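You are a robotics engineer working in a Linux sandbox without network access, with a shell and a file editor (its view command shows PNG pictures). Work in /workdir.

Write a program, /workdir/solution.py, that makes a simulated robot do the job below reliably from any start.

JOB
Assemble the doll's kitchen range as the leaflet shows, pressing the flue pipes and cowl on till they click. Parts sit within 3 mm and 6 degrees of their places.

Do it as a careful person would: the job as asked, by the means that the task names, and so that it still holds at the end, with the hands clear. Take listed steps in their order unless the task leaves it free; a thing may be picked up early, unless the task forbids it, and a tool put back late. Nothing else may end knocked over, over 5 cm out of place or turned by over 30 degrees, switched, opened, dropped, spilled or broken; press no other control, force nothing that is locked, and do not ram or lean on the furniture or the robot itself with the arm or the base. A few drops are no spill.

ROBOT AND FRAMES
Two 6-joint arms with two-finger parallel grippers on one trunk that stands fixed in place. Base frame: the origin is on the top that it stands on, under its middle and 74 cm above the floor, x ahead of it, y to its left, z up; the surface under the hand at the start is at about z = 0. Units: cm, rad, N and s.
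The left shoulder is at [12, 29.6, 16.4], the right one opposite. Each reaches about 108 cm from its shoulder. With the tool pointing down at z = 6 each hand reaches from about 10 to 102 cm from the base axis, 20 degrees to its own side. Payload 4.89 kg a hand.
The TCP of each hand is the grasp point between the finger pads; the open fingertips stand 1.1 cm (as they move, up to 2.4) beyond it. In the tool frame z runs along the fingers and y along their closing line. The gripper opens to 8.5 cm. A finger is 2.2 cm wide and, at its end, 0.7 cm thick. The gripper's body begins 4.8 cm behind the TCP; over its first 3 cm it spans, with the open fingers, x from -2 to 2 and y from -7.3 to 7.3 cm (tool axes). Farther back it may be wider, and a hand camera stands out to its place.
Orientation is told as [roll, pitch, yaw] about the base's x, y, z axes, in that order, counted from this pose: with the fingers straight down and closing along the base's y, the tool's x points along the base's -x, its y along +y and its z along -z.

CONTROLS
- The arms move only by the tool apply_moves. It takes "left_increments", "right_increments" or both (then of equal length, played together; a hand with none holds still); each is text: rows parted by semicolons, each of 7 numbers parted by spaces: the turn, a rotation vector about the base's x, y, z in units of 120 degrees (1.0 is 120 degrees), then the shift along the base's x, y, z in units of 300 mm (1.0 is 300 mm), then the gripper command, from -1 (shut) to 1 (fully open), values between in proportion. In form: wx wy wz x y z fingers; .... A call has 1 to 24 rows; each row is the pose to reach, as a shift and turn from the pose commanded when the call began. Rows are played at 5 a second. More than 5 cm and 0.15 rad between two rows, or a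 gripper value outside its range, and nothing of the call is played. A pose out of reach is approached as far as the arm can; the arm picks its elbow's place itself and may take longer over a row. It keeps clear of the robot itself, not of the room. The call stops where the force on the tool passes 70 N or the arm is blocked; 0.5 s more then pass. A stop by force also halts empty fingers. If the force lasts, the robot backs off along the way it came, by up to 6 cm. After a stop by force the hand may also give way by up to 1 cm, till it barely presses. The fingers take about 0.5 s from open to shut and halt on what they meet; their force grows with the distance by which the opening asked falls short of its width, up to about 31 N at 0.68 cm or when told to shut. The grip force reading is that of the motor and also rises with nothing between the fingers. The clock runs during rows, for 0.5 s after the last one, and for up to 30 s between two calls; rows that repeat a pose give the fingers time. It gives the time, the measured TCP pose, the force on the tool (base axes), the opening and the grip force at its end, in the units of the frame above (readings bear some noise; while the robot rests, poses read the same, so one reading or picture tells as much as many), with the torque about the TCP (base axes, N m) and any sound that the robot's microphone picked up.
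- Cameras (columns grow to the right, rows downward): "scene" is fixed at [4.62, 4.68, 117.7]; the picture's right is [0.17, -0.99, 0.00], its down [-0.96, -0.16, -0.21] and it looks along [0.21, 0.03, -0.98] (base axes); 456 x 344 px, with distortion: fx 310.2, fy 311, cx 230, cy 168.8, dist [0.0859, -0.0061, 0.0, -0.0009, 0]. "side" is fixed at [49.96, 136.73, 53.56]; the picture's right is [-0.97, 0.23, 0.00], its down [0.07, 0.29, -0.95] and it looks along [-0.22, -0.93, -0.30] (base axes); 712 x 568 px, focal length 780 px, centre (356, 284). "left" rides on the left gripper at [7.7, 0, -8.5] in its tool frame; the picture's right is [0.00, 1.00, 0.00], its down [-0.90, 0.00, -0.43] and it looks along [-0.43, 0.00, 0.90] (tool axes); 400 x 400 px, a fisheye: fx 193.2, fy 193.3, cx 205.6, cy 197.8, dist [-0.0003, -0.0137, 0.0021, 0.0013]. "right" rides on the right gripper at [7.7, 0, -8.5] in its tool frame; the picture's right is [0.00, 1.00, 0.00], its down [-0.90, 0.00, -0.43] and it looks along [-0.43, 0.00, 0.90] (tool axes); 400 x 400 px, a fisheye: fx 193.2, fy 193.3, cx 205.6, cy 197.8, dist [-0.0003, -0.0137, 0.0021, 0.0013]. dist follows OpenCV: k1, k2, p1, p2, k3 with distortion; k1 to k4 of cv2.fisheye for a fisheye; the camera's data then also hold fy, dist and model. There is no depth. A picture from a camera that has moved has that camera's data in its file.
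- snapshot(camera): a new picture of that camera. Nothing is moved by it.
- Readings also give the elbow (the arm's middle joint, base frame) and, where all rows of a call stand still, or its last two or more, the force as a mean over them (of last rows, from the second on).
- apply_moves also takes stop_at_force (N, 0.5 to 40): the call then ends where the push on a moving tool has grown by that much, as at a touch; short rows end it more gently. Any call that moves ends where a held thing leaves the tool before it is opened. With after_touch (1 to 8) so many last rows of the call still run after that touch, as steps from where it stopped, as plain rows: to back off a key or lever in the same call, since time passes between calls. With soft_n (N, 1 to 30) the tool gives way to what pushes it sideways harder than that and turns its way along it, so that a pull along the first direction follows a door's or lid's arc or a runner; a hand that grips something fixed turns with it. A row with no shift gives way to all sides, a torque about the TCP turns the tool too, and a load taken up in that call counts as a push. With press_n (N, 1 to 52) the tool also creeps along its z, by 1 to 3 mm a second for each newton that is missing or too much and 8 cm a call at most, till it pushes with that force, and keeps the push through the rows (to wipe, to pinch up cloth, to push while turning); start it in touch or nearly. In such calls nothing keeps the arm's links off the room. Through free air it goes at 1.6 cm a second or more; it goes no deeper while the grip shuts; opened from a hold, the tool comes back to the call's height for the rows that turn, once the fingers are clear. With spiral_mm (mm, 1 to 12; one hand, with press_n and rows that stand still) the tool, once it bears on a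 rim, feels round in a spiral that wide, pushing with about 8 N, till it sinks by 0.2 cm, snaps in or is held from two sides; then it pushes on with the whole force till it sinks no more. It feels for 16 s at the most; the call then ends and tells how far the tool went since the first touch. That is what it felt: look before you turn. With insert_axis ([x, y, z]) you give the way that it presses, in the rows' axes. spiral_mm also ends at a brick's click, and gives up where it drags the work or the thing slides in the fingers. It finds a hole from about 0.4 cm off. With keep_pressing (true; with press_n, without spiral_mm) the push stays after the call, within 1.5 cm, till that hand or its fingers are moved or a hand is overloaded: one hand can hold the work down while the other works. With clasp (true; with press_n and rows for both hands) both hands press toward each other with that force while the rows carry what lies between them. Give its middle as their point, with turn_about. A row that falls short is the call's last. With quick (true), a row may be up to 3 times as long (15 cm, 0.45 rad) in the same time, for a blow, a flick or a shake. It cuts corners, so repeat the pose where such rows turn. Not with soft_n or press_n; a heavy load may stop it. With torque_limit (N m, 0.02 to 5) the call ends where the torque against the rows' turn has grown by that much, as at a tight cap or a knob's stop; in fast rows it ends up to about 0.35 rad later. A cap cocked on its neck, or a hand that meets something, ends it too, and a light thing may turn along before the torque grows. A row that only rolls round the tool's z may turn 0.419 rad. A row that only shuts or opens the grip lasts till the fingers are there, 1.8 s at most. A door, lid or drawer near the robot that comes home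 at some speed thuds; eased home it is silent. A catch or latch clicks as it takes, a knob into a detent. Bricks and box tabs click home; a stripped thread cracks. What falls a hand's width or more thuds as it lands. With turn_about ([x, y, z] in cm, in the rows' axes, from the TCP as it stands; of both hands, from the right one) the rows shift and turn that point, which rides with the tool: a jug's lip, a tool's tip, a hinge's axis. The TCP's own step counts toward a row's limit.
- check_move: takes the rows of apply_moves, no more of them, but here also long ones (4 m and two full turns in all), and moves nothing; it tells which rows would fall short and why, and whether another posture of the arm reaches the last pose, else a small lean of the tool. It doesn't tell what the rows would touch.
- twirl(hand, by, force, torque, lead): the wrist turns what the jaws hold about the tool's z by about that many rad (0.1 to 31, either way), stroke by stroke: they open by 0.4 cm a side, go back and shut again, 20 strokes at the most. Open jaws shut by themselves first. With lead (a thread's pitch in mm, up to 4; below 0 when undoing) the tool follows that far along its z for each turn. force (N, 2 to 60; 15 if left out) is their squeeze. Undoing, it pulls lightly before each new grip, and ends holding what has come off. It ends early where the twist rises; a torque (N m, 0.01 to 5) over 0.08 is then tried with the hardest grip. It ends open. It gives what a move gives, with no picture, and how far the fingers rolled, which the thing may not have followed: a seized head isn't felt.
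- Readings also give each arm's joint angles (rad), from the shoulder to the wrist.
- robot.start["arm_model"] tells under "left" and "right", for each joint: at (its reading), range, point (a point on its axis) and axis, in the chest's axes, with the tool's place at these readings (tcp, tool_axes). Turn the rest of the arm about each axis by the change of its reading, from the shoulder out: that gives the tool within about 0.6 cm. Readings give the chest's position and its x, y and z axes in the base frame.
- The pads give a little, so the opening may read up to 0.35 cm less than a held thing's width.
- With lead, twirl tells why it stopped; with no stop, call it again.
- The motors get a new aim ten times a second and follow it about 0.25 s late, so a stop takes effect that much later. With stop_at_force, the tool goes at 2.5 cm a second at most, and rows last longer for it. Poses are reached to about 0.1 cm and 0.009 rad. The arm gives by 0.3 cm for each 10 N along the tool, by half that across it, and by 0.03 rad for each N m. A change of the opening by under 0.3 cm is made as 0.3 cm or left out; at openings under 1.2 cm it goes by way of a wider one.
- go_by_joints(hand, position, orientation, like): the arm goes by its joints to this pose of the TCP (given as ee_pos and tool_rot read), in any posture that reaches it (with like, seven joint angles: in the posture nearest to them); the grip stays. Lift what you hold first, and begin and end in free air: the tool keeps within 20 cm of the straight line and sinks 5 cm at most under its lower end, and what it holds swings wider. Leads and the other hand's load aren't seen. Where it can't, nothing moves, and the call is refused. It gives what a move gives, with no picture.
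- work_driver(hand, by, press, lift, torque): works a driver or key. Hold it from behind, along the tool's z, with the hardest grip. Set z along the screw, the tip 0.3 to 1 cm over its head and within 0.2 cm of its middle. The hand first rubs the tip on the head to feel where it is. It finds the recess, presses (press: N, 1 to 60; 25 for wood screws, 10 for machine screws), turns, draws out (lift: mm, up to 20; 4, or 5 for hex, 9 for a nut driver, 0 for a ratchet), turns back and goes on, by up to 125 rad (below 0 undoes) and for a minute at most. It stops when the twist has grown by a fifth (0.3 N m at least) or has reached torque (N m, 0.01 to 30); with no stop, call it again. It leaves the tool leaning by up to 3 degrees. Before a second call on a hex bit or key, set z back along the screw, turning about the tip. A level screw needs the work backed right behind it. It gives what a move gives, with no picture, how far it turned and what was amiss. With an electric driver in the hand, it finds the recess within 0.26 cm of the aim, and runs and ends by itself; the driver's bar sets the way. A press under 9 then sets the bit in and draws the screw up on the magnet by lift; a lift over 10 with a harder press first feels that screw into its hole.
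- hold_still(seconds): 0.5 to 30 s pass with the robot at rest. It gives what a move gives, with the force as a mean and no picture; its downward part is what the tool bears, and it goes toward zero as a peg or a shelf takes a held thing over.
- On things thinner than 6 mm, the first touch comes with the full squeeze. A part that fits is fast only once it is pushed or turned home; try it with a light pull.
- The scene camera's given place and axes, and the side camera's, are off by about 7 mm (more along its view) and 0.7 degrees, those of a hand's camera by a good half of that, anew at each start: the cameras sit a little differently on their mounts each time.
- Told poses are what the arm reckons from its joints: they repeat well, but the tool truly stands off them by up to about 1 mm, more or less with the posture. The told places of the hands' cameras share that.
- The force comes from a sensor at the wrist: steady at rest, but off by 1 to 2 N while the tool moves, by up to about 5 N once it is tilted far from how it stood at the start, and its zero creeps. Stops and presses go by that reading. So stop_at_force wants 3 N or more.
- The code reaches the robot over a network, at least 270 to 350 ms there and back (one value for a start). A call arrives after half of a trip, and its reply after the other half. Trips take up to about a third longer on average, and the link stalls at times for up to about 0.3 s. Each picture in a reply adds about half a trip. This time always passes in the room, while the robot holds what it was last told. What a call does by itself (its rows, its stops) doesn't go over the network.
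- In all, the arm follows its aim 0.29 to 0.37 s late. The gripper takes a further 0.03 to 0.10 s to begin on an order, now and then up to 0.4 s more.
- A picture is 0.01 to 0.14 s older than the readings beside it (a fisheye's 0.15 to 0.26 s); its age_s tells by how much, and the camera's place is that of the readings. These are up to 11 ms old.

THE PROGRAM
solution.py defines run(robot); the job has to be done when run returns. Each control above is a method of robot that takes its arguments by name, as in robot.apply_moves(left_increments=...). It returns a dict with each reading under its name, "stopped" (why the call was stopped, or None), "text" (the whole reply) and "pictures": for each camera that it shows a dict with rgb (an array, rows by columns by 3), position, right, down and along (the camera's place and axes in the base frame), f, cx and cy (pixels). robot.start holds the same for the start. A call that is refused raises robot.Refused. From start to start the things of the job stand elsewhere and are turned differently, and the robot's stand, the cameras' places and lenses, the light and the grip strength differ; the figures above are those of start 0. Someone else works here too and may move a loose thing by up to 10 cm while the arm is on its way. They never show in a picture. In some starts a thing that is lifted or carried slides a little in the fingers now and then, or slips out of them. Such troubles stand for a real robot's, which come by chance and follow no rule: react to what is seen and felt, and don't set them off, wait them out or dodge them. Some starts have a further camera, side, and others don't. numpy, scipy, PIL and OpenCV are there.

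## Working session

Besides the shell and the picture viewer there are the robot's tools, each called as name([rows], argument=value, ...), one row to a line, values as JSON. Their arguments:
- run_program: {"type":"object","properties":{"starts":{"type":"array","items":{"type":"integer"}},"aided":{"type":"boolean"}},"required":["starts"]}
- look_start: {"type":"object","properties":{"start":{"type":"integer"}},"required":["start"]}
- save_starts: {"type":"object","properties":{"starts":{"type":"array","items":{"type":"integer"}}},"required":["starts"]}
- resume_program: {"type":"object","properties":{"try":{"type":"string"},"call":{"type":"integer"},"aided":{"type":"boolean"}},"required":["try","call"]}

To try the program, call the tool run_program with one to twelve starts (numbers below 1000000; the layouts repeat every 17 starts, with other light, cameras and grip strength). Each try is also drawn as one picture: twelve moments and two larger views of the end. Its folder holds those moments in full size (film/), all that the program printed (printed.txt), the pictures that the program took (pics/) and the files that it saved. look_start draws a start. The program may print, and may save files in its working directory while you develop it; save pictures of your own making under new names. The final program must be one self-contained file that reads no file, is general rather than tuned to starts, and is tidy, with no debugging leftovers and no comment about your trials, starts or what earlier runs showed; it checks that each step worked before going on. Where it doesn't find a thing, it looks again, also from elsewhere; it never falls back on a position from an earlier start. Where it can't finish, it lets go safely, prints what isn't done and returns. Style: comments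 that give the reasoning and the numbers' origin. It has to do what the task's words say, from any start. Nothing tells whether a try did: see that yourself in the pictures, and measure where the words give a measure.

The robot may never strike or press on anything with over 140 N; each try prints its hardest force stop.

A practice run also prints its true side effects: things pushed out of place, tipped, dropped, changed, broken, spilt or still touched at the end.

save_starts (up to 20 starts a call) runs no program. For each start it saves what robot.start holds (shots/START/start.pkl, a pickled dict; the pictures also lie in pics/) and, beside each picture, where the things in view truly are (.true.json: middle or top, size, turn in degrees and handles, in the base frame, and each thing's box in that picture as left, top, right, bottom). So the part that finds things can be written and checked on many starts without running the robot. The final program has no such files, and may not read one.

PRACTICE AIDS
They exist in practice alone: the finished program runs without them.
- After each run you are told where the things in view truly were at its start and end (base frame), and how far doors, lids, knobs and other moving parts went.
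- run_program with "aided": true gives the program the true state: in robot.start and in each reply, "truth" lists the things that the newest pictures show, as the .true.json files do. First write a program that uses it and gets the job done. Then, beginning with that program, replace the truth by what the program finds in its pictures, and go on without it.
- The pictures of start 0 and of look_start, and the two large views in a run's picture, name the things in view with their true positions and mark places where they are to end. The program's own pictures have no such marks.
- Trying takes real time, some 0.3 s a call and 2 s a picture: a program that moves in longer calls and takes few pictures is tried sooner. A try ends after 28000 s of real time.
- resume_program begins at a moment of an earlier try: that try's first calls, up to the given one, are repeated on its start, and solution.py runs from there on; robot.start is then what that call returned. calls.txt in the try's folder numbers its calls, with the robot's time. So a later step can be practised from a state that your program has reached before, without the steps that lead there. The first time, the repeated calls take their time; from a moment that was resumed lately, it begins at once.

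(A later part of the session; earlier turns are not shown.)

```bash
cd /workdir; cat src/55_world.py src/60_sight.py
```

```text
# --------------------------------------------------------------------------
# What is known of where things are.
# --------------------------------------------------------------------------

@lru_cache(maxsize=None)
def hull_of(part):
    """A part's convex hull, about its middle of mass."""
    shape = part.shape
    cloud = np.random.default_rng(0).uniform(shape.low, shape.high, (20000, 3))
    return ConvexHull(shape.skin - cloud[shape.distance(cloud) < 0].mean(axis=0))


def mass_height(part, rotations):
    """How high a part's middle of mass is above a flat top, for rotations (..., 3, 3)."""
    hull = hull_of(part)
    return (-rotations[..., 2, :] @ hull.points[hull.vertices].T).max(axis=-1)


@lru_cache(maxsize=None)
def rests(part):
    """The ways in which a part can lie on a flat top, as rotations, upright first.
    It lies steadily where no tilt of 12 degrees would lower its middle."""
    tilts = np.array([about(about(Z, a) @ X, 12) for a in range(0, 360, 3)])
    found = []
    for *down, depth in sorted(hull_of(part).equations, key=lambda face: (face[2] > -0.999, -face[3])):
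        if any(np.dot(down, t[:3, :3] @ rest[2]) < -0.9 for rest in found for t in part.turns):
            continue
        if part.order == ROUND:
            down = (np.hypot(*down[:2]), 0, down[2])
        rest = swing(down, -Z)
        if mass_height(part, tilts @ rest).min() > -depth - 0.003:
            found.append(rest)
    return found


def tippings(part, rest):
    """Rotations from which a part that is let go falls back into a rest, with 15 degrees to spare."""
    for axis in (X, -X, Y, -Y):
        tipped = np.array([about(axis, a) @ rest for a in range(0, 95, 5)])
        highest = np.argmax(np.diff(mass_height(part, tipped), append=0) < 0)
        if highest > 5:
            yield tipped[highest - 3]


def headings(part, rest):
    """A rest turned about the vertical, in steps that move the part's rim by about a centimetre."""
    span = 360 / part.order if abs(rest[2, 2]) > 0.99 else 360
    return [about(Z, a) @ rest for a in np.linspace(0, span, int(span * part.shape.radius / 55) + 1, endpoint=False)]


class World:
    def __init__(self):
        self.range = None  # the range's pose; it is fixed on the board, but the board can slide
        self.loose = {}  # the parts that lie about, with their poses
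        self.fitted = {}  # the parts in the range, with their poses in it
        self.met = set()  # the names of the parts that have been seen so far

    def fixed(self):
        furniture = [(shape, np.eye(4)) for shape in (TABLE, ROOM, MAST, *FEET)]
        if self.range is None:
            return furniture
        return (furniture + [(shape, self.range) for shape in (BOARD, RANGE, LEAFLET, *FIXTURES)]
                + [(part.shape, self.range @ at) for part, at in self.fitted.items()])

    def things(self, *but):
        """Everything but the given shapes."""
        things = self.fixed() + [(part.shape, at) for part, at in self.loose.items()]
        return [thing for thing in things if thing[0] not in but]

    def place_range(self, at):
        """Takes a measured pose of the range, less the tilt and height that are the arm's own error."""
        level = swing(at[:3, 2], Z) @ at[:3, :3]
        x, y, _ = apply(at, RANGE.centre) - level @ RANGE.centre
        self.range = pose([x, y, BOARD_TOP], level)

    def holder_of(self, part, at):
        """The holder in which a part stands at a pose, if any."""
        foot = apply(inverse(self.range) @ at, part.shape.solids[0].at[:3, 3])
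        return next((holder for holder in HOLDERS if part.is_door and abs(at[2, 0]) < 0.2
                     and np.all(np.abs(foot - holder.centre)[:2] < (0.5, 2))), None)

    def propped_poses(self, part):
        """A door that lies flat can't be taken by its faces. It can when it stands on the plinth on the
        side that is far from its knob, leaning by the knob on a side wall, its top beyond the wall's end."""
        if not part.is_door:
            return []
        knob_head = np.array(part.pinches[0].point)
        lean = np.degrees(np.arctan2(0.85, part.shape.high[1] - knob_head[1]))
        rotation = about(X, -lean) @ np.column_stack([-Y, -Z, X])
        skin = part.shape.skin @ rotation.T
        at = pose([2.35 - knob_head[2], -6.2 - skin[:, 1].max(), PLINTH - skin[:, 2].min()], rotation)
        return [self.range @ pose(rotation=about(Z, a)) @ at for a in (0, 180)]

    def is_propped(self, part, at):
        return any(np.all(np.less(gap(at, propped), (1, 12))) for propped in self.propped_poses(part))

    def way_out(self, part, at):
        """Up, and for a propped door also away from the range's corner."""
        corner = np.sign(apply(inverse(self.range) @ at, part.shape.centre)) * (0.5, 0.5, 0)
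        return unit(Z + self.is_propped(part, at) * self.range[:3, :3] @ corner)

    def ground(self, points):
        """Height of the table, the board, the plinth or the fitted hob under each point."""
        heights = np.zeros(len(points))
        if self.range is None:
            return heights
        tops = [(BOARD, self.range), (RANGE, self.range)] + [(p.shape, self.range @ at) for p, at in self.fitted.items() if p.name == "hob"]
        for shape, at in tops:
            box = shape.solids[0]
            local = apply(inverse(at @ box.at), points)
            heights[np.all(np.abs(local[:, :2]) < box.half[:2], axis=1) & (local[:, 2] > -4.5)] = (at @ box.at)[2, 3] + box.half[2]
        return heights

    def laid(self, shape, rotation, point):
        """The pose of a shape that is let down at a point until it touches."""
        at = pose(point - rotation @ shape.centre, rotation)
        skin = apply(at, shape.skin)
        return shifted(at, Z * (self.ground(skin * (1, 1, 0) + point[2] * Z) - skin[:, 2]).max())

    def tilts(self, shape, point, step):
        """A part that lies across the edge of the board or plinth may lean away from it."""
        ring = np.array([about(Z, a) @ X for a in range(0, 360, 10)])
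        heights = self.ground(point + shape.radius * ring)
        if not 0.5 < np.ptp(heights) < 3:
            return [np.eye(3)]
        return [about(cross(heights @ ring, Z), a) for a in range(0, 52, step)]

    def leanings(self, shape, rotation, point):
        """The tilts at which it lies lowest there, as poses."""
        poses = [self.laid(shape, tilt @ rotation, point) for tilt in self.tilts(shape, point, 2)]
        heights = np.array([apply(at, shape.centre)[2] for at in poses])
        return [poses[i] for i in np.flatnonzero(heights == ndimage.minimum_filter1d(heights, 9))]


# --------------------------------------------------------------------------
# Measuring: a shape's edges are drawn into the pictures, and its pose is
# moved until they lie on the edges that are seen there.
# --------------------------------------------------------------------------

def first_hits(things, eye, rays):
    """Depth and paint of the nearest thing along each unit ray."""
    depths, paints = np.full(len(rays), np.inf), np.full(len(rays), "", dtype="U8")
    for shape, at in things:
        ahead = apply(at, shape.centre) - eye
        near = np.flatnonzero(ahead @ ahead - np.maximum(rays @ ahead, 0) ** 2 < shape.radius ** 2)
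        if len(near):
            depth, member = shape.cast(apply(inverse(at), eye), rays[near] @ at[:3, :3])
            nearer = depth < depths[near]
            depths[near[nearer]], paints[near[nearer]] = depth[nearer], shape.paints[member[nearer]]
    return depths, paints


class Picture:
    """A new picture of a hand's camera, with the robot as it stood."""

    def __init__(self, arm):
        data = arm.robot.snapshot(camera=arm.name)["pictures"][arm.name]
        self.arm, self.tool = arm, arm.tool
        self.hand = hand_shape(round(arm.width, 1))
        self.robot = np.vstack([arm.balls(arm.tool, WIDE)[:32], arm.other.balls(arm.other.tool, WIDE), POLE[3:]])
        self.focal, self.centre = np.array([data["f"], data["fy"]]), np.array([data["cx"], data["cy"]])
        self.lens = [*np.array(data["dist"])[::-1], 1.0]
        self.image = cv2.GaussianBlur(data["rgb"].astype(np.float32), (0, 0), 0.6)
        self.grain = 1 + 3 * np.median(np.linalg.norm(np.diff(self.image[60:220, 80:320], axis=0), axis=2))
        self.paints = None  # worked out when parts are sought in it

    @property
    def camera(self):
        return self.tool @ self.arm.mount

    @property
    def eye(self):
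        return self.camera[:3, 3]

    def pixels(self, points):
        local = apply(inverse(self.camera), points)
        radius = np.maximum(np.hypot(local[..., 0], local[..., 1]), 1e-9)
        off_axis = np.arctan2(radius, local[..., 2])
        scale = off_axis * np.polyval(self.lens, off_axis ** 2) / radius
        return local[..., :2] * scale[..., None] * self.focal + self.centre

    def rays(self, pixels):
        flat = (pixels - self.centre) / self.focal
        off_axis = radius = np.maximum(np.linalg.norm(flat, axis=1), 1e-9)
        for _ in range(3):
            off_axis = radius / np.polyval(self.lens, off_axis ** 2)
        return np.column_stack([flat * (np.sin(off_axis) / radius)[:, None], np.cos(off_axis)]) @ self.camera[:3, :3].T

    def in_field(self, pixels):
        """Within the lens's circle, and above the rows that the hand's body fills."""
        return (np.linalg.norm(pixels - self.centre, axis=-1) < 200) & np.all((pixels > 4) & (pixels < [395, 330]), axis=-1)

    def behind_arms(self, rays, depths):
        ahead = self.robot[:, :3] - self.eye
        along = rays @ ahead.T
        return np.any((along > 0) & (along < depths[:, None])
                      & ((ahead ** 2).sum(axis=1) - along ** 2 < self.robot[:, 3] ** 2), axis=1)

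    def shows(self, point, things):
        rays, depths = unit([point - self.eye]), np.array([np.linalg.norm(point - self.eye)])
        return (self.in_field(self.pixels(point)) and not self.behind_arms(rays, depths)[0]
                and first_hits([*things, (self.hand, self.tool)], self.eye, rays)[0][0] > depths[0] - 1)

    def outline(self, shape, at, things):
        """The edge points that should be seen: where they are, the step of one pixel
        across each edge, and how plain it is: 0 a crease, 1 a change of paint, 2 the silhouette."""
        points, tangents = shape.edges(apply(inverse(at), self.eye))
        kept = np.abs(shape.distance(points)) < 0.02
        points, tangents = apply(at, points[kept]), tangents[kept] @ at[:3, :3].T
        depths = np.linalg.norm(points - self.eye, axis=1)
        rays = (points - self.eye) / depths[:, None]
        across = np.cross(rays, tangents)
        kept = (self.in_field(self.pixels(points)) & (np.linalg.norm(across, axis=1) > 0.25)
                & (first_hits([(shape, at)], self.eye, rays)[0] > depths - 0.03) & ~self.behind_arms(rays, depths))
        points, depths = points[kept], depths[kept]
        steps = unit(across[kept]) * (depths / self.focal[0])[:, None]
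        # Within 2.5 pixels of something in front, that thing's edge would be taken for this one.
        kept, sides = np.ones(len(points), bool), []
        for sign in (-1, 1):
            kept &= first_hits(things, self.eye, unit(points + 2.5 * sign * steps - self.eye))[0] > depths - 0.25
            kept &= first_hits([(self.hand, self.tool)], self.eye, unit(points + 3 * sign * steps - self.eye))[0] > 50
            eye, rays = apply(inverse(at), self.eye), unit(points + 0.6 * sign * steps - self.eye) @ at[:3, :3]
            depth, member = shape.cast(eye, rays)
            paint, depth = np.where(np.isfinite(depth), shape.paints[member], ""), np.minimum(depth, 100)
            sides.append((paint, depth, shape.normals(eye + rays * depth[:, None], member)))
        (paint_a, depth_a, normal_a), (paint_b, depth_b, normal_b) = sides
        plain = (paint_a != paint_b) * (1 + ((paint_a == "") | (paint_b == "")))
        creased = (paint_a != "") & (((normal_a * normal_b).sum(axis=1) < 0.8) | (np.abs(depth_a - depth_b) > 0.5))
        kept &= (plain > 0) | creased
        return points[kept], steps[kept], plain[kept]

    def edges_beside(self, points, steps, reach):
        """For each point, how many steps off the likeliest edge lies, and how sure that edge is (0 to 1)."""
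        pixels = self.pixels(points)
        across = self.pixels(points + steps) - pixels
        offsets = np.arange(-reach - 1, reach + 1.01, 0.5)
        line = pixels[:, None] + offsets[:, None] * across[:, None]
        profile = sum(cv2.remap(self.image, (line + aside * across[:, None, ::-1] * [1, -1]).astype(np.float32),
                                None, cv2.INTER_CUBIC) for aside in (-1.2, 0, 1.2)) / 3
        slope = np.linalg.norm(profile[:, 2:] - profile[:, :-2], axis=2)
        before, here, after = slope[:, :-2], slope[:, 1:-1], slope[:, 2:]
        merit = (here >= np.maximum(before, after)) * here ** 0.7 * np.exp(-0.5 * (offsets[2:-2] / (0.6 * reach)) ** 2)
        best = np.arange(len(points)), merit.argmax(axis=1)
        before, here, after = before[best], here[best], after[best]
        peak = 0.25 * np.clip((before - after) / np.minimum(before - 2 * here + after, -1e-6), -1, 1)
        return offsets[2:-2][best[1]] + peak, (merit[best] > 0) * here ** 2 / (here ** 2 + self.grain ** 2)


def leeway(shifts, degrees, axes=np.eye(3), pivot=(0, 0, 0)):
    """What is known of a pose beforehand, as weights: it is so many cm and degrees
    off along these axes, and turns about a pivot that is given from its middle."""
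    spreads = np.concatenate([np.ones(3) * shifts, np.ones(3) * np.radians(degrees)])
    frame = np.block([[axes, 0 * axes], [np.cross(pivot, axes.T).T, axes]])
    return frame @ np.diag(spreads ** -2.0) @ frame.T


# Told poses are off by up to 1 mm with the posture, so no one picture counts for more than this.
POSTURE = np.linalg.inv(leeway(0.03, 0.15))


def fit(shape, guess, known, pictures, things, reaches=(4, 3, 2, 2), calibrate=None):
    """The pose that matches the pictures' edges, and the share of its outline that is found
    there. With an arm to calibrate, the place of that arm's camera is fitted along with it."""
    at, found, prior = guess, [], np.zeros((12, 12))
    prior[:6, :6], prior[6:, 6:] = known, leeway(0.4, 0.6) if calibrate else leeway(1e-4, 1e-4)
    for reach in reaches:
        centre, found, views = apply(at, shape.centre), [], []
        for picture in pictures:
            points, steps, plain = picture.outline(shape, at, things)
            if np.count_nonzero(plain) < 5:
                continue
            misses, sure = picture.edges_beside(points, steps, reach)
            found.append((sure * np.exp(-0.5 * misses ** 2))[plain > 0])
            normals, axes = steps / (steps ** 2).sum(axis=1)[:, None], picture.tool[:3, :3]
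            lever = np.cross(axes.T, centre - picture.eye).T
            # Faint edges count once the plain ones are close.
            views.append((np.hstack([normals, np.cross(points - centre, normals)]), misses,
                          sure * (plain >= min(2, reach - 3)),
                          np.hstack([np.eye(6), -np.block([[axes, lever], [0 * axes, axes]])])))
        back = np.concatenate([twist(at, guess, shape.centre),
                               twist(calibrate.mount, MOUNT, np.zeros(3)) if calibrate else np.zeros(6)])
        change = np.zeros(12)
        for width in (2 * reach, reach, 0.6 * reach - 0.5, 0.6 * reach - 0.5):
            weights, pull = prior.copy(), prior @ back
            for slopes, misses, sure, chain in views:
                # Edges are good to 0.3 pixels, and about three neighbours share their error.
                trust = sure / (3 * 0.3 ** 2) / (1 + ((misses - slopes @ chain @ change) / width) ** 2) ** 2
                own = slopes.T @ (slopes * trust[:, None])
                softened = chain.T @ np.linalg.inv(np.eye(6) + own @ POSTURE)
                weights += softened @ own @ chain
                pull += softened @ slopes.T @ (trust * misses)
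            change = np.linalg.solve(weights, pull)
        at = twisted(at, change[:6], shape.centre)
        if calibrate:
            calibrate.mount = twisted(calibrate.mount, change[6:], np.zeros(3))
    return at, float(np.concatenate(found).mean()) if found else 0.0
```

```bash
cd /workdir; cat src/65_find.py src/70_plan.py
```

```text
# --------------------------------------------------------------------------
# Finding: each pixel is likened to the kit's paints, and drawings of a part,
# in every way that it can lie, are matched to the patches of its paint.
# --------------------------------------------------------------------------

# Mean and spread of each paint's tone, beside that of the table in the same
# light: the logarithms of brightness, of red over blue and of green over both.
TONES = {"table": ((0, 0, 0), (0.07, 0.02, 0.01)), "board": ((-0.23, 0.2, 0.04), (0.08, 0.02, 0.01)),
         "black": ((-1, -0.08, -0.02), (0.27, 0.07, 0.02)), "coal": ((-1.25, 0.15, -0.07), (0.27, 0.18, 0.04)),
         "silver": ((-0.2, -0.07, -0.01), (0.4, 0.06, 0.02)), "loaf": ((-0.46, 0.85, 0.08), (0.12, 0.1, 0.03)),
         "cream": ((0.02, 0.09, 0.03), (0.15, 0.04, 0.015)), "brass": ((-0.75, 1, 0.28), (0.35, 0.33, 0.1)),
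         "copper": ((-0.7, 0.85, -0.05), (0.55, 0.35, 0.05)), "blue": ((-0.66, -0.64, 0), (0.25, 0.17, 0.03)),
         "lining": ((-1, 1.1, -0.08), (0.7, 0.45, 0.07)),
         "green": ((-1.3, -0.12, 0.3), (0.5, 0.1, 0.1)), "slate": ((-0.7, -0.03, -0.02), (0.25, 0.1, 0.03))}
PAINTS = list(TONES)[2:]
GROUNDS = {"table": 3, "board": 3, "slate": 3, "black": 10}  # what parts may lie on, and how much likelier it is than a part
ANY, SEEN = len(PAINTS), len(PAINTS) + 1  # two more layers of a picture's paints
SEARCHED = ((-6, 54), (-58, 58))  # the table between the robot's bases, the leaflet and its edges


def tone_of(colours):
    return np.log(colours + 8) @ np.float32([[1 / 3, 1, -0.5], [1 / 3, 0, 1], [1 / 3, -1, -0.5]])


def local_median(tone, counted, window):
    """The other pixels are set to the lowest and the highest value in turn, which doesn't sway it."""
    scale, level = np.float32([80, 200, 400]), np.median(tone[counted | ~counted.any()], axis=0)
    others = (np.cumsum(~counted).reshape(400, 400, 1) % 2) * 255
    coded = np.clip(np.where(counted[..., None], (tone - level) * scale + 128.5, others), 0, 255)
    return (cv2.medianBlur(np.uint8(coded), window) - np.float32(128)) / scale + level


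def tones(picture, world):
    """The picture's tones with the light taken out, and masks of where each kind of bare ground would be seen."""
    pixels = np.stack(np.meshgrid(*[np.arange(0.5, 400, 2)] * 2), axis=-1).reshape(-1, 2)
    rays = picture.rays(pixels)
    depths, paints = first_hits([*world.fixed(), (picture.hand, picture.tool)], picture.eye, rays)
    paints[~picture.in_field(pixels) | picture.behind_arms(rays, depths)] = ""
    if world.range is None:
        paints[paints == "table"] = "board"
    masks = {ground: cv2.resize(np.uint8(paints == ground).reshape(200, 200), (400, 400), interpolation=cv2.INTER_NEAREST)
             for ground in GROUNDS}
    tone = tone_of(picture.image)
    light = tone - masks["board"][..., None] * np.float32(TONES["board"][0])
    pale = cv2.erode(masks["table"] + masks["board"], np.ones((5, 5))) > 0
    rough = local_median(light, pale, 201)
    if world.range is not None:
        # Then over 10 cm, with dark pixels counted a quarter: the hob would fill most of that.
        counted = pale & ((light - rough)[..., 0] > -0.4) | pale & (np.arange(400) % 4 == 0)
        rough = local_median(light, counted, int(5 * picture.focal[0] / (picture.eye[2] + 2)) * 2 + 1)
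    return tone - rough, masks


def paint_layers(picture, world):
    """For each pixel how like each paint it is, how unlike the ground, and whether it is seen."""
    if picture.paints is None:
        tone, masks = tones(picture, world)

        def density(mean, spread):
            return (1 + (((tone - np.float32(mean)) / np.float32(spread)) ** 2).sum(axis=-1) / 6) ** -4.5 / np.prod(spread)

        ground = 1e-9
        for name, mask in masks.items():
            mean, spread = TONES[name]
            shadow = density(np.add(mean, (-0.3, 0, 0)), np.multiply(spread, (2, 1.5, 1.5)))
            ground = ground + cv2.dilate(mask, np.ones((5, 5))) * GROUNDS[name] * (density(mean, spread) + shadow / 6)
        each = np.dstack([density(*TONES[paint]) for paint in PAINTS])
        best = each.max(axis=-1, keepdims=True)
        painted = best / (best + ground[..., None])
        layers = np.dstack([painted * np.sqrt(each / best), painted, np.ones((400, 400))])
        picture.paints = np.uint8(255 * layers * cv2.erode(sum(masks.values()), np.ones((5, 5)))[..., None])
    return picture.paints


def layers_at(picture, world, points):
    column, row = np.moveaxis(np.clip(picture.pixels(points).round().astype(int), 0, 399), -1, 0)
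    return paint_layers(picture, world)[row, column].astype(np.float32) / 255


class Patch:
    """The paints about a point of a picture, on a grid that suits a shape's size."""

    def __init__(self, picture, world, shape, middle, slide):
        self.shape, self.eye, self.slide = shape, picture.eye, slide
        cells = np.stack(np.meshgrid(*[np.arange(-18 - slide, 19 + slide)] * 2), axis=-1)
        self.grid = middle + (shape.radius + 0.4) / 17 * cells @ swing(Z, middle - self.eye)[:, :2].T
        self.layers = layers_at(picture, world, self.grid)
        self.rays = unit(self.grid[slide:slide + 37, slide:slide + 37].reshape(-1, 3) - self.eye)

    def match(self, at):
        """Slides a drawing of the shape over the patch. Gives the best share of pixels that agree,
        among those in the drawing and the painted ones just outside it, and where that is."""
        paints = first_hits([(self.shape, at)], self.eye, self.rays)[1].reshape(37, 37)

        def overlap(layer, mask):
            return cv2.matchTemplate(np.ascontiguousarray(self.layers[..., layer]), np.float32(mask), cv2.TM_CCORR)

        inside = paints != ""
        filled = ndimage.binary_fill_holes(inside)
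        ring = ndimage.binary_dilation(filled, iterations=3) & ~filled
        agree = sum(overlap(PAINTS.index(paint), paints == paint) for paint in np.unique(paints[inside]))
        share = agree / (0.7 * overlap(SEEN, inside) + 0.3 * inside.sum() + overlap(ANY, ring) + 1)
        row, column = np.unravel_index(share.argmax(), share.shape)
        return share.max(), self.grid[row + 18, column + 18]


def sighted(world, shape, rotation, eye, point):
    """The pose of a shape that lies on the line of sight through a point."""
    for _ in range(2):
        at = world.laid(shape, rotation, point)
        point = eye + (point - eye) * (apply(at, shape.centre)[2] - eye[2]) / (point[2] - eye[2])
    return world.laid(shape, rotation, point)


def showing(pictures, point, things):
    """The pictures that show a point, the nearest first."""
    pictures = [p for p in pictures if np.linalg.norm(p.eye - point) < 42 and p.shows(point, things)]
    return sorted(pictures, key=lambda p: np.linalg.norm(p.eye - point))


def paint_map(pictures, world):
    """The paints as from above, at 0.4 cm a cell; near pictures count most."""
    grid = np.stack(np.meshgrid(*(np.arange(*span, 0.4) for span in SEARCHED), [1.6], indexing="ij"), axis=-1)[:, :, 0]
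    total = sum(layers_at(p, world, grid) * (30 / np.linalg.norm(grid - p.eye, axis=-1, keepdims=True)) ** 10
                for p in pictures)
    return grid, total / (total[..., SEEN:] + 0.02)


def spots(shape, grid, layers):
    """Where there are patches of a shape's main paint that have about its size."""
    paint = layers[..., PAINTS.index(shape.paints[0])]
    heat = ndimage.gaussian_filter(paint, shape.radius) - 0.7 * ndimage.gaussian_filter(paint, 2.5 * shape.radius)
    peaks = (heat == ndimage.maximum_filter(heat, 7)) & (heat > 0.2 * heat.max()) & (heat > 0.02)
    return grid[peaks][np.argsort(-heat[peaks])[:12]]


def settle(part, guess, pictures, world, reaches=(4, 3, 2, 2)):
    """Fits a loose part. Where that comes near to a way in which it can lie, it does lie so."""
    things, part = world.things(part.shape), part.plain
    shape = part.shape
    at, found = fit(shape, guess, leeway((0.5, 0.5, 0.15), (6, 6, 15)), pictures, things, reaches)
    lying = []
    for rest in rests(part):
        down = min(((at @ spin)[:3, :3] @ -rest[2] for spin in part.turns), key=lambda d: d[2])
        if down[2] < -0.5:
            lying += world.leanings(shape, swing(down, -Z) @ at[:3, :3], apply(at, shape.centre))
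    guess = min(lying, key=lambda p: gap(p, at)[1], default=None)
    if guess is None or gap(guess, at)[1] > 35:
        return at, found
    slack = 0.5 if len(world.tilts(shape, apply(at, shape.centre), 30)) == 1 else 2
    snapped = fit(shape, guess, leeway((0.3, 0.3, 0.04), (slack, slack, 8)), pictures, things, (3, 2))
    return snapped if snapped[1] > found - 0.1 else (at, found)


def spun(part, at, pictures):
    """Turns a round part about its axis to where its wires stand out most from what lies beside them."""
    if not part.wires:
        return at
    marks = np.vstack([apply(rod.at, spread(rod.half[2], 0.1)[:, None] * Z) for rod in part.wires])
    spins = [pose(rotation=about(Z, a)) for a in range(0, 360, 2)]
    points, score = np.array([apply(at @ spin, marks) for spin in spins]), np.zeros(len(spins))
    for picture in pictures:
        away = (points - picture.eye).reshape(-1, 3)
        front = first_hits([(part.plain.shape, at), (picture.hand, picture.tool)], picture.eye, unit(away))[0]
        seen = (front > np.linalg.norm(away, axis=1)).reshape(len(spins), -1)
        tone = tone_of(cv2.remap(picture.image, np.float32(picture.pixels(points)), None, cv2.INTER_LINEAR))
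        odd = (tone - ndimage.median_filter(tone, (25, 1, 1), mode="wrap")) / (0.1, 0.1, 0.02)
        score += (np.minimum(np.linalg.norm(odd, axis=2), 4) * seen).sum(axis=1) / np.linalg.norm(away[0]) ** 2
    return at @ spins[ndimage.gaussian_filter1d(score, 1, mode="wrap").argmax()]


def merit(part, at, found, pictures, world):
    """How well a pose explains the pictures' paints and edges, from 0 to 1. Some
    parts look much the same upside down, and few do lie so: that counts for less."""
    shape = part.plain.shape
    paint = np.mean([Patch(p, world, shape, apply(at, shape.centre), 1).match(at)[0] for p in pictures])
    usual = at[2, 2] > 0.6 or part.is_door or "pipe" in part.name
    skin = apply(at, shape.skin)
    lies = abs((skin[:, 2] - world.ground(skin)).min()) < 0.3
    return paint * (0.3 + 0.7 * found) * (1 if usual else 0.85) * (1 if lies else 0.75)


def recognise(part, point, pictures, world):
    """The merit and pose of a part, if it is the thing that lies at about this point."""
    plain, shape, pictures = part.plain, part.plain.shape, showing(pictures, point, world.fixed())[:3]
    if not pictures:
        return 0.0, None
    patch, tries = Patch(pictures[0], world, shape, point, 12), []
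    for rest, tilt in itertools.product(rests(plain), world.tilts(shape, point, 14)):
        matches = [(*patch.match(sighted(world, shape, tilt @ rotation, patch.eye, point)), tilt @ rotation)
                   for rotation in headings(plain, rest)]
        shares = np.array([match[0] for match in matches])
        peaks = np.flatnonzero(shares == ndimage.maximum_filter1d(shares, 3, mode="wrap"))
        tries += [(*matches[i], rest is rests(plain)[0]) for i in peaks[np.argsort(-shares[peaks])[:4]]]
    tries.sort(key=lambda t: -t[0])
    results = [(0.0, None)]
    for share, where, rotation, _ in [t for t in tries if t[3]][:2] + [t for t in tries if not t[3]][:4]:
        if share > max(0.2, 0.7 * tries[0][0]):
            at, found = settle(part, sighted(world, shape, rotation, patch.eye, where), pictures, world)
            results.append((merit(part, at, found, pictures, world), at))
    return max(results, key=lambda r: r[0])


def find_range(pictures, world):
    """The range's rough pose: it is the only green thing on the table, and it faces the robot."""
    grid, layers = paint_map(pictures, world)
    heat = ndimage.gaussian_filter(layers[..., PAINTS.index("green")], 10)
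    point = grid.reshape(-1, 3)[heat.argmax()]
    picture = min(pictures, key=lambda p: np.linalg.norm(p.eye - point))
    height = BOARD_TOP + RANGE.centre[2]

    def at_height(p):
        return picture.eye + (p - picture.eye) * (height - picture.eye[2]) / (p[2] - picture.eye[2])

    def standing(p, yaw):
        return pose(at_height(p) - about(Z, yaw) @ RANGE.centre, about(Z, yaw))

    patch = Patch(picture, world, RANGE, at_height(point), 12)
    share, where, yaw = max(((*patch.match(standing(point, yaw)), yaw) for yaw in range(-40, 41, 5)), key=lambda t: t[0])
    for p in pictures:
        p.paints = None  # they were worked out without the board
    return standing(where, yaw) if share > 0.4 else None


def in_holder(part, guess, pictures, world, least_yellow):
    """The merit and pose of a door, if it stands at about this pose or the other way round. Its faces
    then look like the board, so its edges tell, and the yellow of its knob which way it faces."""
    shape, middle = part.shape, apply(guess, part.shape.solids[0].at[:3, 3])
    views = showing(pictures, middle + Z, world.fixed())[:4]

    def yellowness(at):
        spot, total = apply(at, part.pinches[0].point), 0
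        for p in views:
            if shape.paints[shape.cast(apply(inverse(at), p.eye), unit([spot - p.eye]) @ at[:3, :3])[1][0]] == "brass":
                ring = np.array([swing(Z, spot - p.eye) @ about(Z, a) @ X for a in range(0, 360, 45)])
                pixels = np.float32(p.pixels(spot + np.array([0.2 * ring, 0.9 * ring])))
                inner, outer = tone_of(cv2.remap(p.image, pixels, None, cv2.INTER_LINEAR)) @ (0, 1, 3)
                total += np.percentile(inner, 75) - np.median(outer) - 0.25
        return total

    guess = max(guess, turned(guess, about(Z, 180), middle), key=yellowness)
    at, found = fit(shape, guess, leeway((0.1, 0.2, 0.03), (0.5, 1.5, 0.7)), views, world.things(shape), (3, 3, 2, 2))
    return (found, at) if views and yellowness(at) > least_yellow else (0.0, None)


def identify(parts, pictures, world):
    """Enters the parts that the pictures show. Parts of one paint can pass
    for each other, so the places are shared out for the best sum of merits."""
    grid, layers = paint_map(pictures, world)
    places, claims = [], {}
    for row, part in enumerate(parts):
        results = [recognise(part, point, pictures, world) for point in spots(part.shape, grid, layers)]
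        results += [in_holder(part, world.range @ pose(holder.centre * (1, 1, 0)), pictures, world, 0.2)
                    for holder, slot in HOLDERS.items() if part.is_door and 0 < slot - 2 * part.shape.high[1] < 0.5]
        for score, at in results:
            if score > 0.2:
                middle = apply(at, part.shape.centre)
                column = next((i for i, p in enumerate(places) if np.linalg.norm(p - middle) < 1.6), len(places))
                places[column:column + 1] = [middle]
                claims[row, column] = max(claims.get((row, column), (0, None)), (score, at), key=lambda r: r[0])
    merits = np.array([[claims.get((row, column), [0])[0] for column in range(len(places))] for row in range(len(parts))])
    for row, column in sorted(zip(*linear_sum_assignment(-merits ** 2)), key=lambda pair: -merits[pair]):
        others = [(part.shape, at) for part, at in world.loose.items()]
        if merits[row, column] and distances(others, places[column][None], 2)[0] > 0.9:
            world.loose[parts[row]] = claims[row, column][1]
            world.met.add(parts[row].name)




# --------------------------------------------------------------------------
# Planning: a grasp has to suit both the place where a part lies and the place
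# where it goes. Where none does, the part is put down and taken anew.
# --------------------------------------------------------------------------

HOVER = 4.0  # the hand stops so far above a grasp to look
GAPE = 0.6  # the jaws open by so much to let go


class Grasp:
    """The tool's pose in a part's frame."""

    def __init__(self, part, pinch, lean, flip, bite):
        depth, aside, cost = bite
        y, z = flip * pinch.axis, about(pinch.axis, lean) @ (X if pinch.axis[2] else -Z)
        x = cross(y, z)
        self.part, self.pinch, self.cost = part, pinch, pinch.cost + cost
        self.tool = pose(pinch.point + z * (depth - finger_tip(pinch.width)) + x * aside, np.column_stack([x, y, z]))
        self.tips = np.array([(1.1 * s, (pinch.width / 2 + 0.68) * t, finger_tip(pinch.width), 1) for s in (-1, 1) for t in (-1, 1)])
        self.opening = max(pinch.width + GAPE, 1.3)  # under 1.2 cm the jaws would go by way of a wider one

    def hand(self, wider):
        return hand_shape(round(self.pinch.width + wider, 1))

    @cached_property
    def fits(self):
        return (is_clear([(self.part.plain.shape, np.eye(4))], self.hand(0.25), self.tool, 0.04)
                and is_clear([(self.part.shape, np.eye(4))], self.hand(self.pinch.room), self.tool, 0.1))


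@lru_cache(maxsize=None)
def grasps(part):
    return [Grasp(part, pinch, lean, flip, bite) for pinch in part.pinches
            for lean, flip, bite in itertools.product(range(0, 360, 15), (1, -1), BITES)]


def way_back(tool, out=Z):
    """The open hand comes and goes as nearly along a direction as its pads let it."""
    return unit(out - (out @ tool[:3, 1]) * tool[:3, 1])


class Berth:
    """A place where a part is taken or left: a pose on the ground, or else its seat."""

    def __init__(self, part, world, at=None):
        self.part, self.world, self.at = part, world, at
        self.out = Z if at is None else world.way_out(part, at)
        # What is measured along with the part may come nearer than what is known from other pictures.
        things = world.things(part.shape)
        apart = [other.shape for other in world.loose] + [s for s in FIXTURES if at is None or s is not world.holder_of(part, at)]
        self.fixed, self.loose = ([thing for thing in things if (thing[0] in apart) == loose] for loose in (False, True))
        self.walls = [thing for thing in things if thing[0] is RANGE and at is not None]
        self.poses, self.lean, self.is_roomy, self.pose_for = map(
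            lru_cache(maxsize=None), (self.poses, self.lean, self.is_roomy, self.pose_for))

    def poses(self, pinch):
        """The part's pose in each of the turns that make no difference to it."""
        at = self.world.range @ self.part.let_go(pinch) if self.at is None else self.at
        return at @ np.array(self.part.turns)

    def lean(self, grasp):
        """The cost of the tool's lean in each of them, if the wrist and the fingertips are above the ground."""
        tools = self.poses(grasp.pinch) @ grasp.tool
        degrees = np.degrees(np.arccos(np.clip(-tools[:, 2, 2], -1, 1)))
        possible = degrees < (50 if self.at is None else 62)
        if possible.any():
            tips = (grasp.tips @ tools.transpose(0, 2, 1))[..., :3].reshape(-1, 3)
            possible &= (tips[:, 2] - self.world.ground(tips)).reshape(len(tools), -1).min(axis=1) > 0.08
        return np.where(possible, (degrees / 35) ** 2, np.inf)

    def ways(self, grasp, tool):
        """The ways of the open and the shut hand, as offsets from a pose."""
        out, travel = self.out, HOVER
        if self.at is None:
            out, travel = self.world.range[:3, :3] @ self.part.out, self.part.travel - grasp.pinch.short + self.part.lead
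        return np.outer((0, 0.6, 1.5, HOVER), way_back(tool, self.out)), np.outer((0, 0.3, 0.6, 1), travel * out)

    def is_roomy(self, grasp, index):
        at = self.poses(grasp.pinch)[index]
        tool = at @ grasp.tool
        wider = grasp.opening - grasp.pinch.width if self.at is None else grasp.pinch.room
        for way, hand, own in zip(self.ways(grasp, tool), (grasp.hand(wider), grasp.hand(0)), ([(self.part.plain.shape, at)], [])):
            for offset in way:
                if not all(is_clear(things, hand, shifted(tool, offset), margin)
                           for things, margin in ((self.fixed, 0.08), (self.loose, 0.3), (self.walls, 0.15), (own, 0.08))):
                    return False
        return True

    def pose_for(self, arm, grasp):
        """The turn of the part in which an arm can best use a grasp here, or None."""
        options, poses = [], self.poses(grasp.pinch)
        for index in np.flatnonzero(np.isfinite(self.lean(grasp))):
            q = arm.kinematics.solve(poses[index] @ grasp.tool, 0.15)
            if q is not None:
                options.append((self.lean(grasp)[index] + abs(q[4] - np.pi / 2) + 0.1 * abs(q[5] - arm.joints[5]), index))
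        for _, index in sorted(options):
            tool = poses[index] @ grasp.tool
            ends = [tool] + [shifted(tool, way[-1]) for way in self.ways(grasp, tool)]
            if (grasp.fits and self.is_roomy(grasp, index)
                    and all(can_stand(arm, end, WIDE, self.fixed + self.loose) for end in ends)):
                return poses[index]
        return None


@dataclass
class Move:
    arm: Arm
    grasp: Grasp
    start: np.ndarray  # the part's poses at both ends, in the range's frame, since the board can slide
    end: np.ndarray
    final: bool
    cost: float
    held: np.ndarray = None  # its pose in the tool frame when it was gripped, or last seen to have slid


def transfer(a, b, arms, shunned=()):
    """The cheapest move between two berths. The first arm is preferred, as
    it is out already, and so are grasps and arms that haven't been tried."""
    usable = [grasp for grasp in grasps(a.part) if np.isfinite(a.lean(grasp).min())]
    options = [(grasp.cost + a.lean(grasp).min() + b.lean(grasp).min() + 0.4 * rank + 1.5 * shunned.count(grasp) + 0.3 * shunned.count(arm), arm, grasp)
               for grasp in usable for rank, arm in enumerate(arms)]
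    for cost, arm, grasp in sorted(options, key=lambda option: option[0]):
        if np.isfinite(cost) and b.pose_for(arm, grasp) is not None and a.pose_for(arm, grasp) is not None:
            start, end = (inverse(a.world.range) @ berth.pose_for(arm, grasp) for berth in (a, b))
            return Move(arm, grasp, start, end, b.at is None, cost)
    return None


def walls_for(part, world):
    return [thing for thing in world.things(part.shape) if thing[0] not in (BOARD, TABLE)]


def free_spots(part, world):
    """The roomiest places on the board behind the range, where both arms reach from all sides."""
    points = apply(world.range, [(x, y, 1) for x in range(9, 19) for y in range(-20, 21)])
    space = distances(walls_for(part, world), points, 12) - 0.08 * np.abs(points[:, 1])
    best = points[space.argmax()]
    return [best, points[np.argmax(space - 20 * (np.linalg.norm(points - best, axis=1) < 8))]]


def plan_move(part, world, arms, shunned=()):
    """The next move of a part on its way to its seat, or None where it can't be taken."""
    here, seat = Berth(part, world, world.loose[part]), Berth(part, world)
    move = transfer(here, seat, arms, shunned)
    if move or not transfer(here, here, arms):
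        return move
    # A stop is a pose in which the part stays, with the poses from which it may be let fall into that.
    stops = [(Berth(part, world, at), []) for at in world.propped_poses(part) if is_clear(here.loose, part.shape, at, 0.5)]
    for spot, rest in itertools.product(free_spots(part, world), rests(part.plain)):
        for heading in (about(Z, a) for a in range(0, 360 // part.order if abs(rest[2, 2]) > 0.99 else 360, 45)):
            stops.append((Berth(part, world, world.laid(part.shape, heading @ rest, spot)),
                          [world.laid(part.shape, heading @ tipped, spot) for tipped in tippings(part.plain, rest)]))
    goals = [seat]
    for _ in range(3):  # backwards from the seat, by one more stop each time
        nearer, routes = [], []
        for stop, falls in stops:
            onward = next(filter(None, (transfer(stop, goal, arms) for goal in goals)), None) if len(routes) < 3 else None
            if onward:
                nearer.append((stop, falls))
                move = transfer(here, stop, arms, shunned)
                routes += [(move.cost + onward.cost, move)] if move else []
        if routes:
            return min(routes, key=lambda route: route[0])[1]
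        falling = [Berth(part, world, at) for _, falls in nearer for at in falls]
        move = next(filter(None, (transfer(here, fall, arms, shunned) for fall in falling)), None)
        if move:
            return move
        goals = [stop for stop, _ in nearer][:10] + falling[:10]
        stops = [each for each in stops if all(each[0] is not stop for stop, _ in nearer)]
    return None


def shoves(part, world, arms):
    """Ways to push a part that can't be taken to where it has more room, the best first:
    the arm, the pose of its shut fingers behind the part, and their shift from there."""
    at, shape, walls = world.loose[part], part.plain.shape, walls_for(part, world)
    middle, skin, first = apply(at, shape.centre), apply(at, shape.skin), room(walls, shape, at, 0.5)
    hand, options = hand_shape(0.0), []
    for bearing in range(0, 360, 15):
        way = about(Z, bearing) @ X
        for distance in np.arange(0.5, 6.1, 0.5):
            if (room(walls, shape, shifted(at, distance * way), 0.5) < first - 0.1
                    or np.any(world.ground(skin + distance * way) > np.maximum(skin[:, 2], world.ground(skin)) + 0.2)):
                break
            if distance in (2, 4, 6):
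                options.append((0.1 * distance - distances(walls, (middle + distance * way)[None], 12)[0], bearing, distance))
    leans = [np.eye(3)] + [about(about(Z, a) @ X, b) for b in (25, 45) for a in range(0, 360, 45)]
    for (_, bearing, distance), lean, roll in itertools.product(sorted(options), leans, (90, -90, 0, 180)):
        way, axes = about(Z, bearing) @ X, lean @ about(Z, bearing + roll) @ DOWN
        tips = np.array([(1.1 * s, 0.68 * t, finger_tip(0)) for s in (-1, 1) for t in (-1, 1)]) @ axes.T
        for behind in np.arange(1.5, shape.radius + 3, 0.4):
            foot = (middle - behind * way - tips.mean(axis=0)) * (1, 1, 0)
            ground = max(world.ground(foot + tips * (1, 1, 0) + s * way + middle[2] * Z).max() for s in (0, distance + 1))
            tool = pose(foot + (ground + 0.2 - tips[:, 2].min()) * Z, axes)
            if all(is_clear([(shape, at)], hand, shifted(tool, up * Z), 0.3) for up in (0, 1.5)):
                break
        ends = [shifted(tool, offset) for offset in (HOVER * Z, 1.5 * Z, *np.outer((0, 0.3, 0.6, 1), (distance + 0.5) * way))]
        if all(is_clear(walls, hand, end, 0.2) for end in ends):
            yield from ((arm, tool, (distance + 0.5) * way) for arm in arms
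                        if all(can_stand(arm, end, 0, world.things()) for end in ends[::5]))
```

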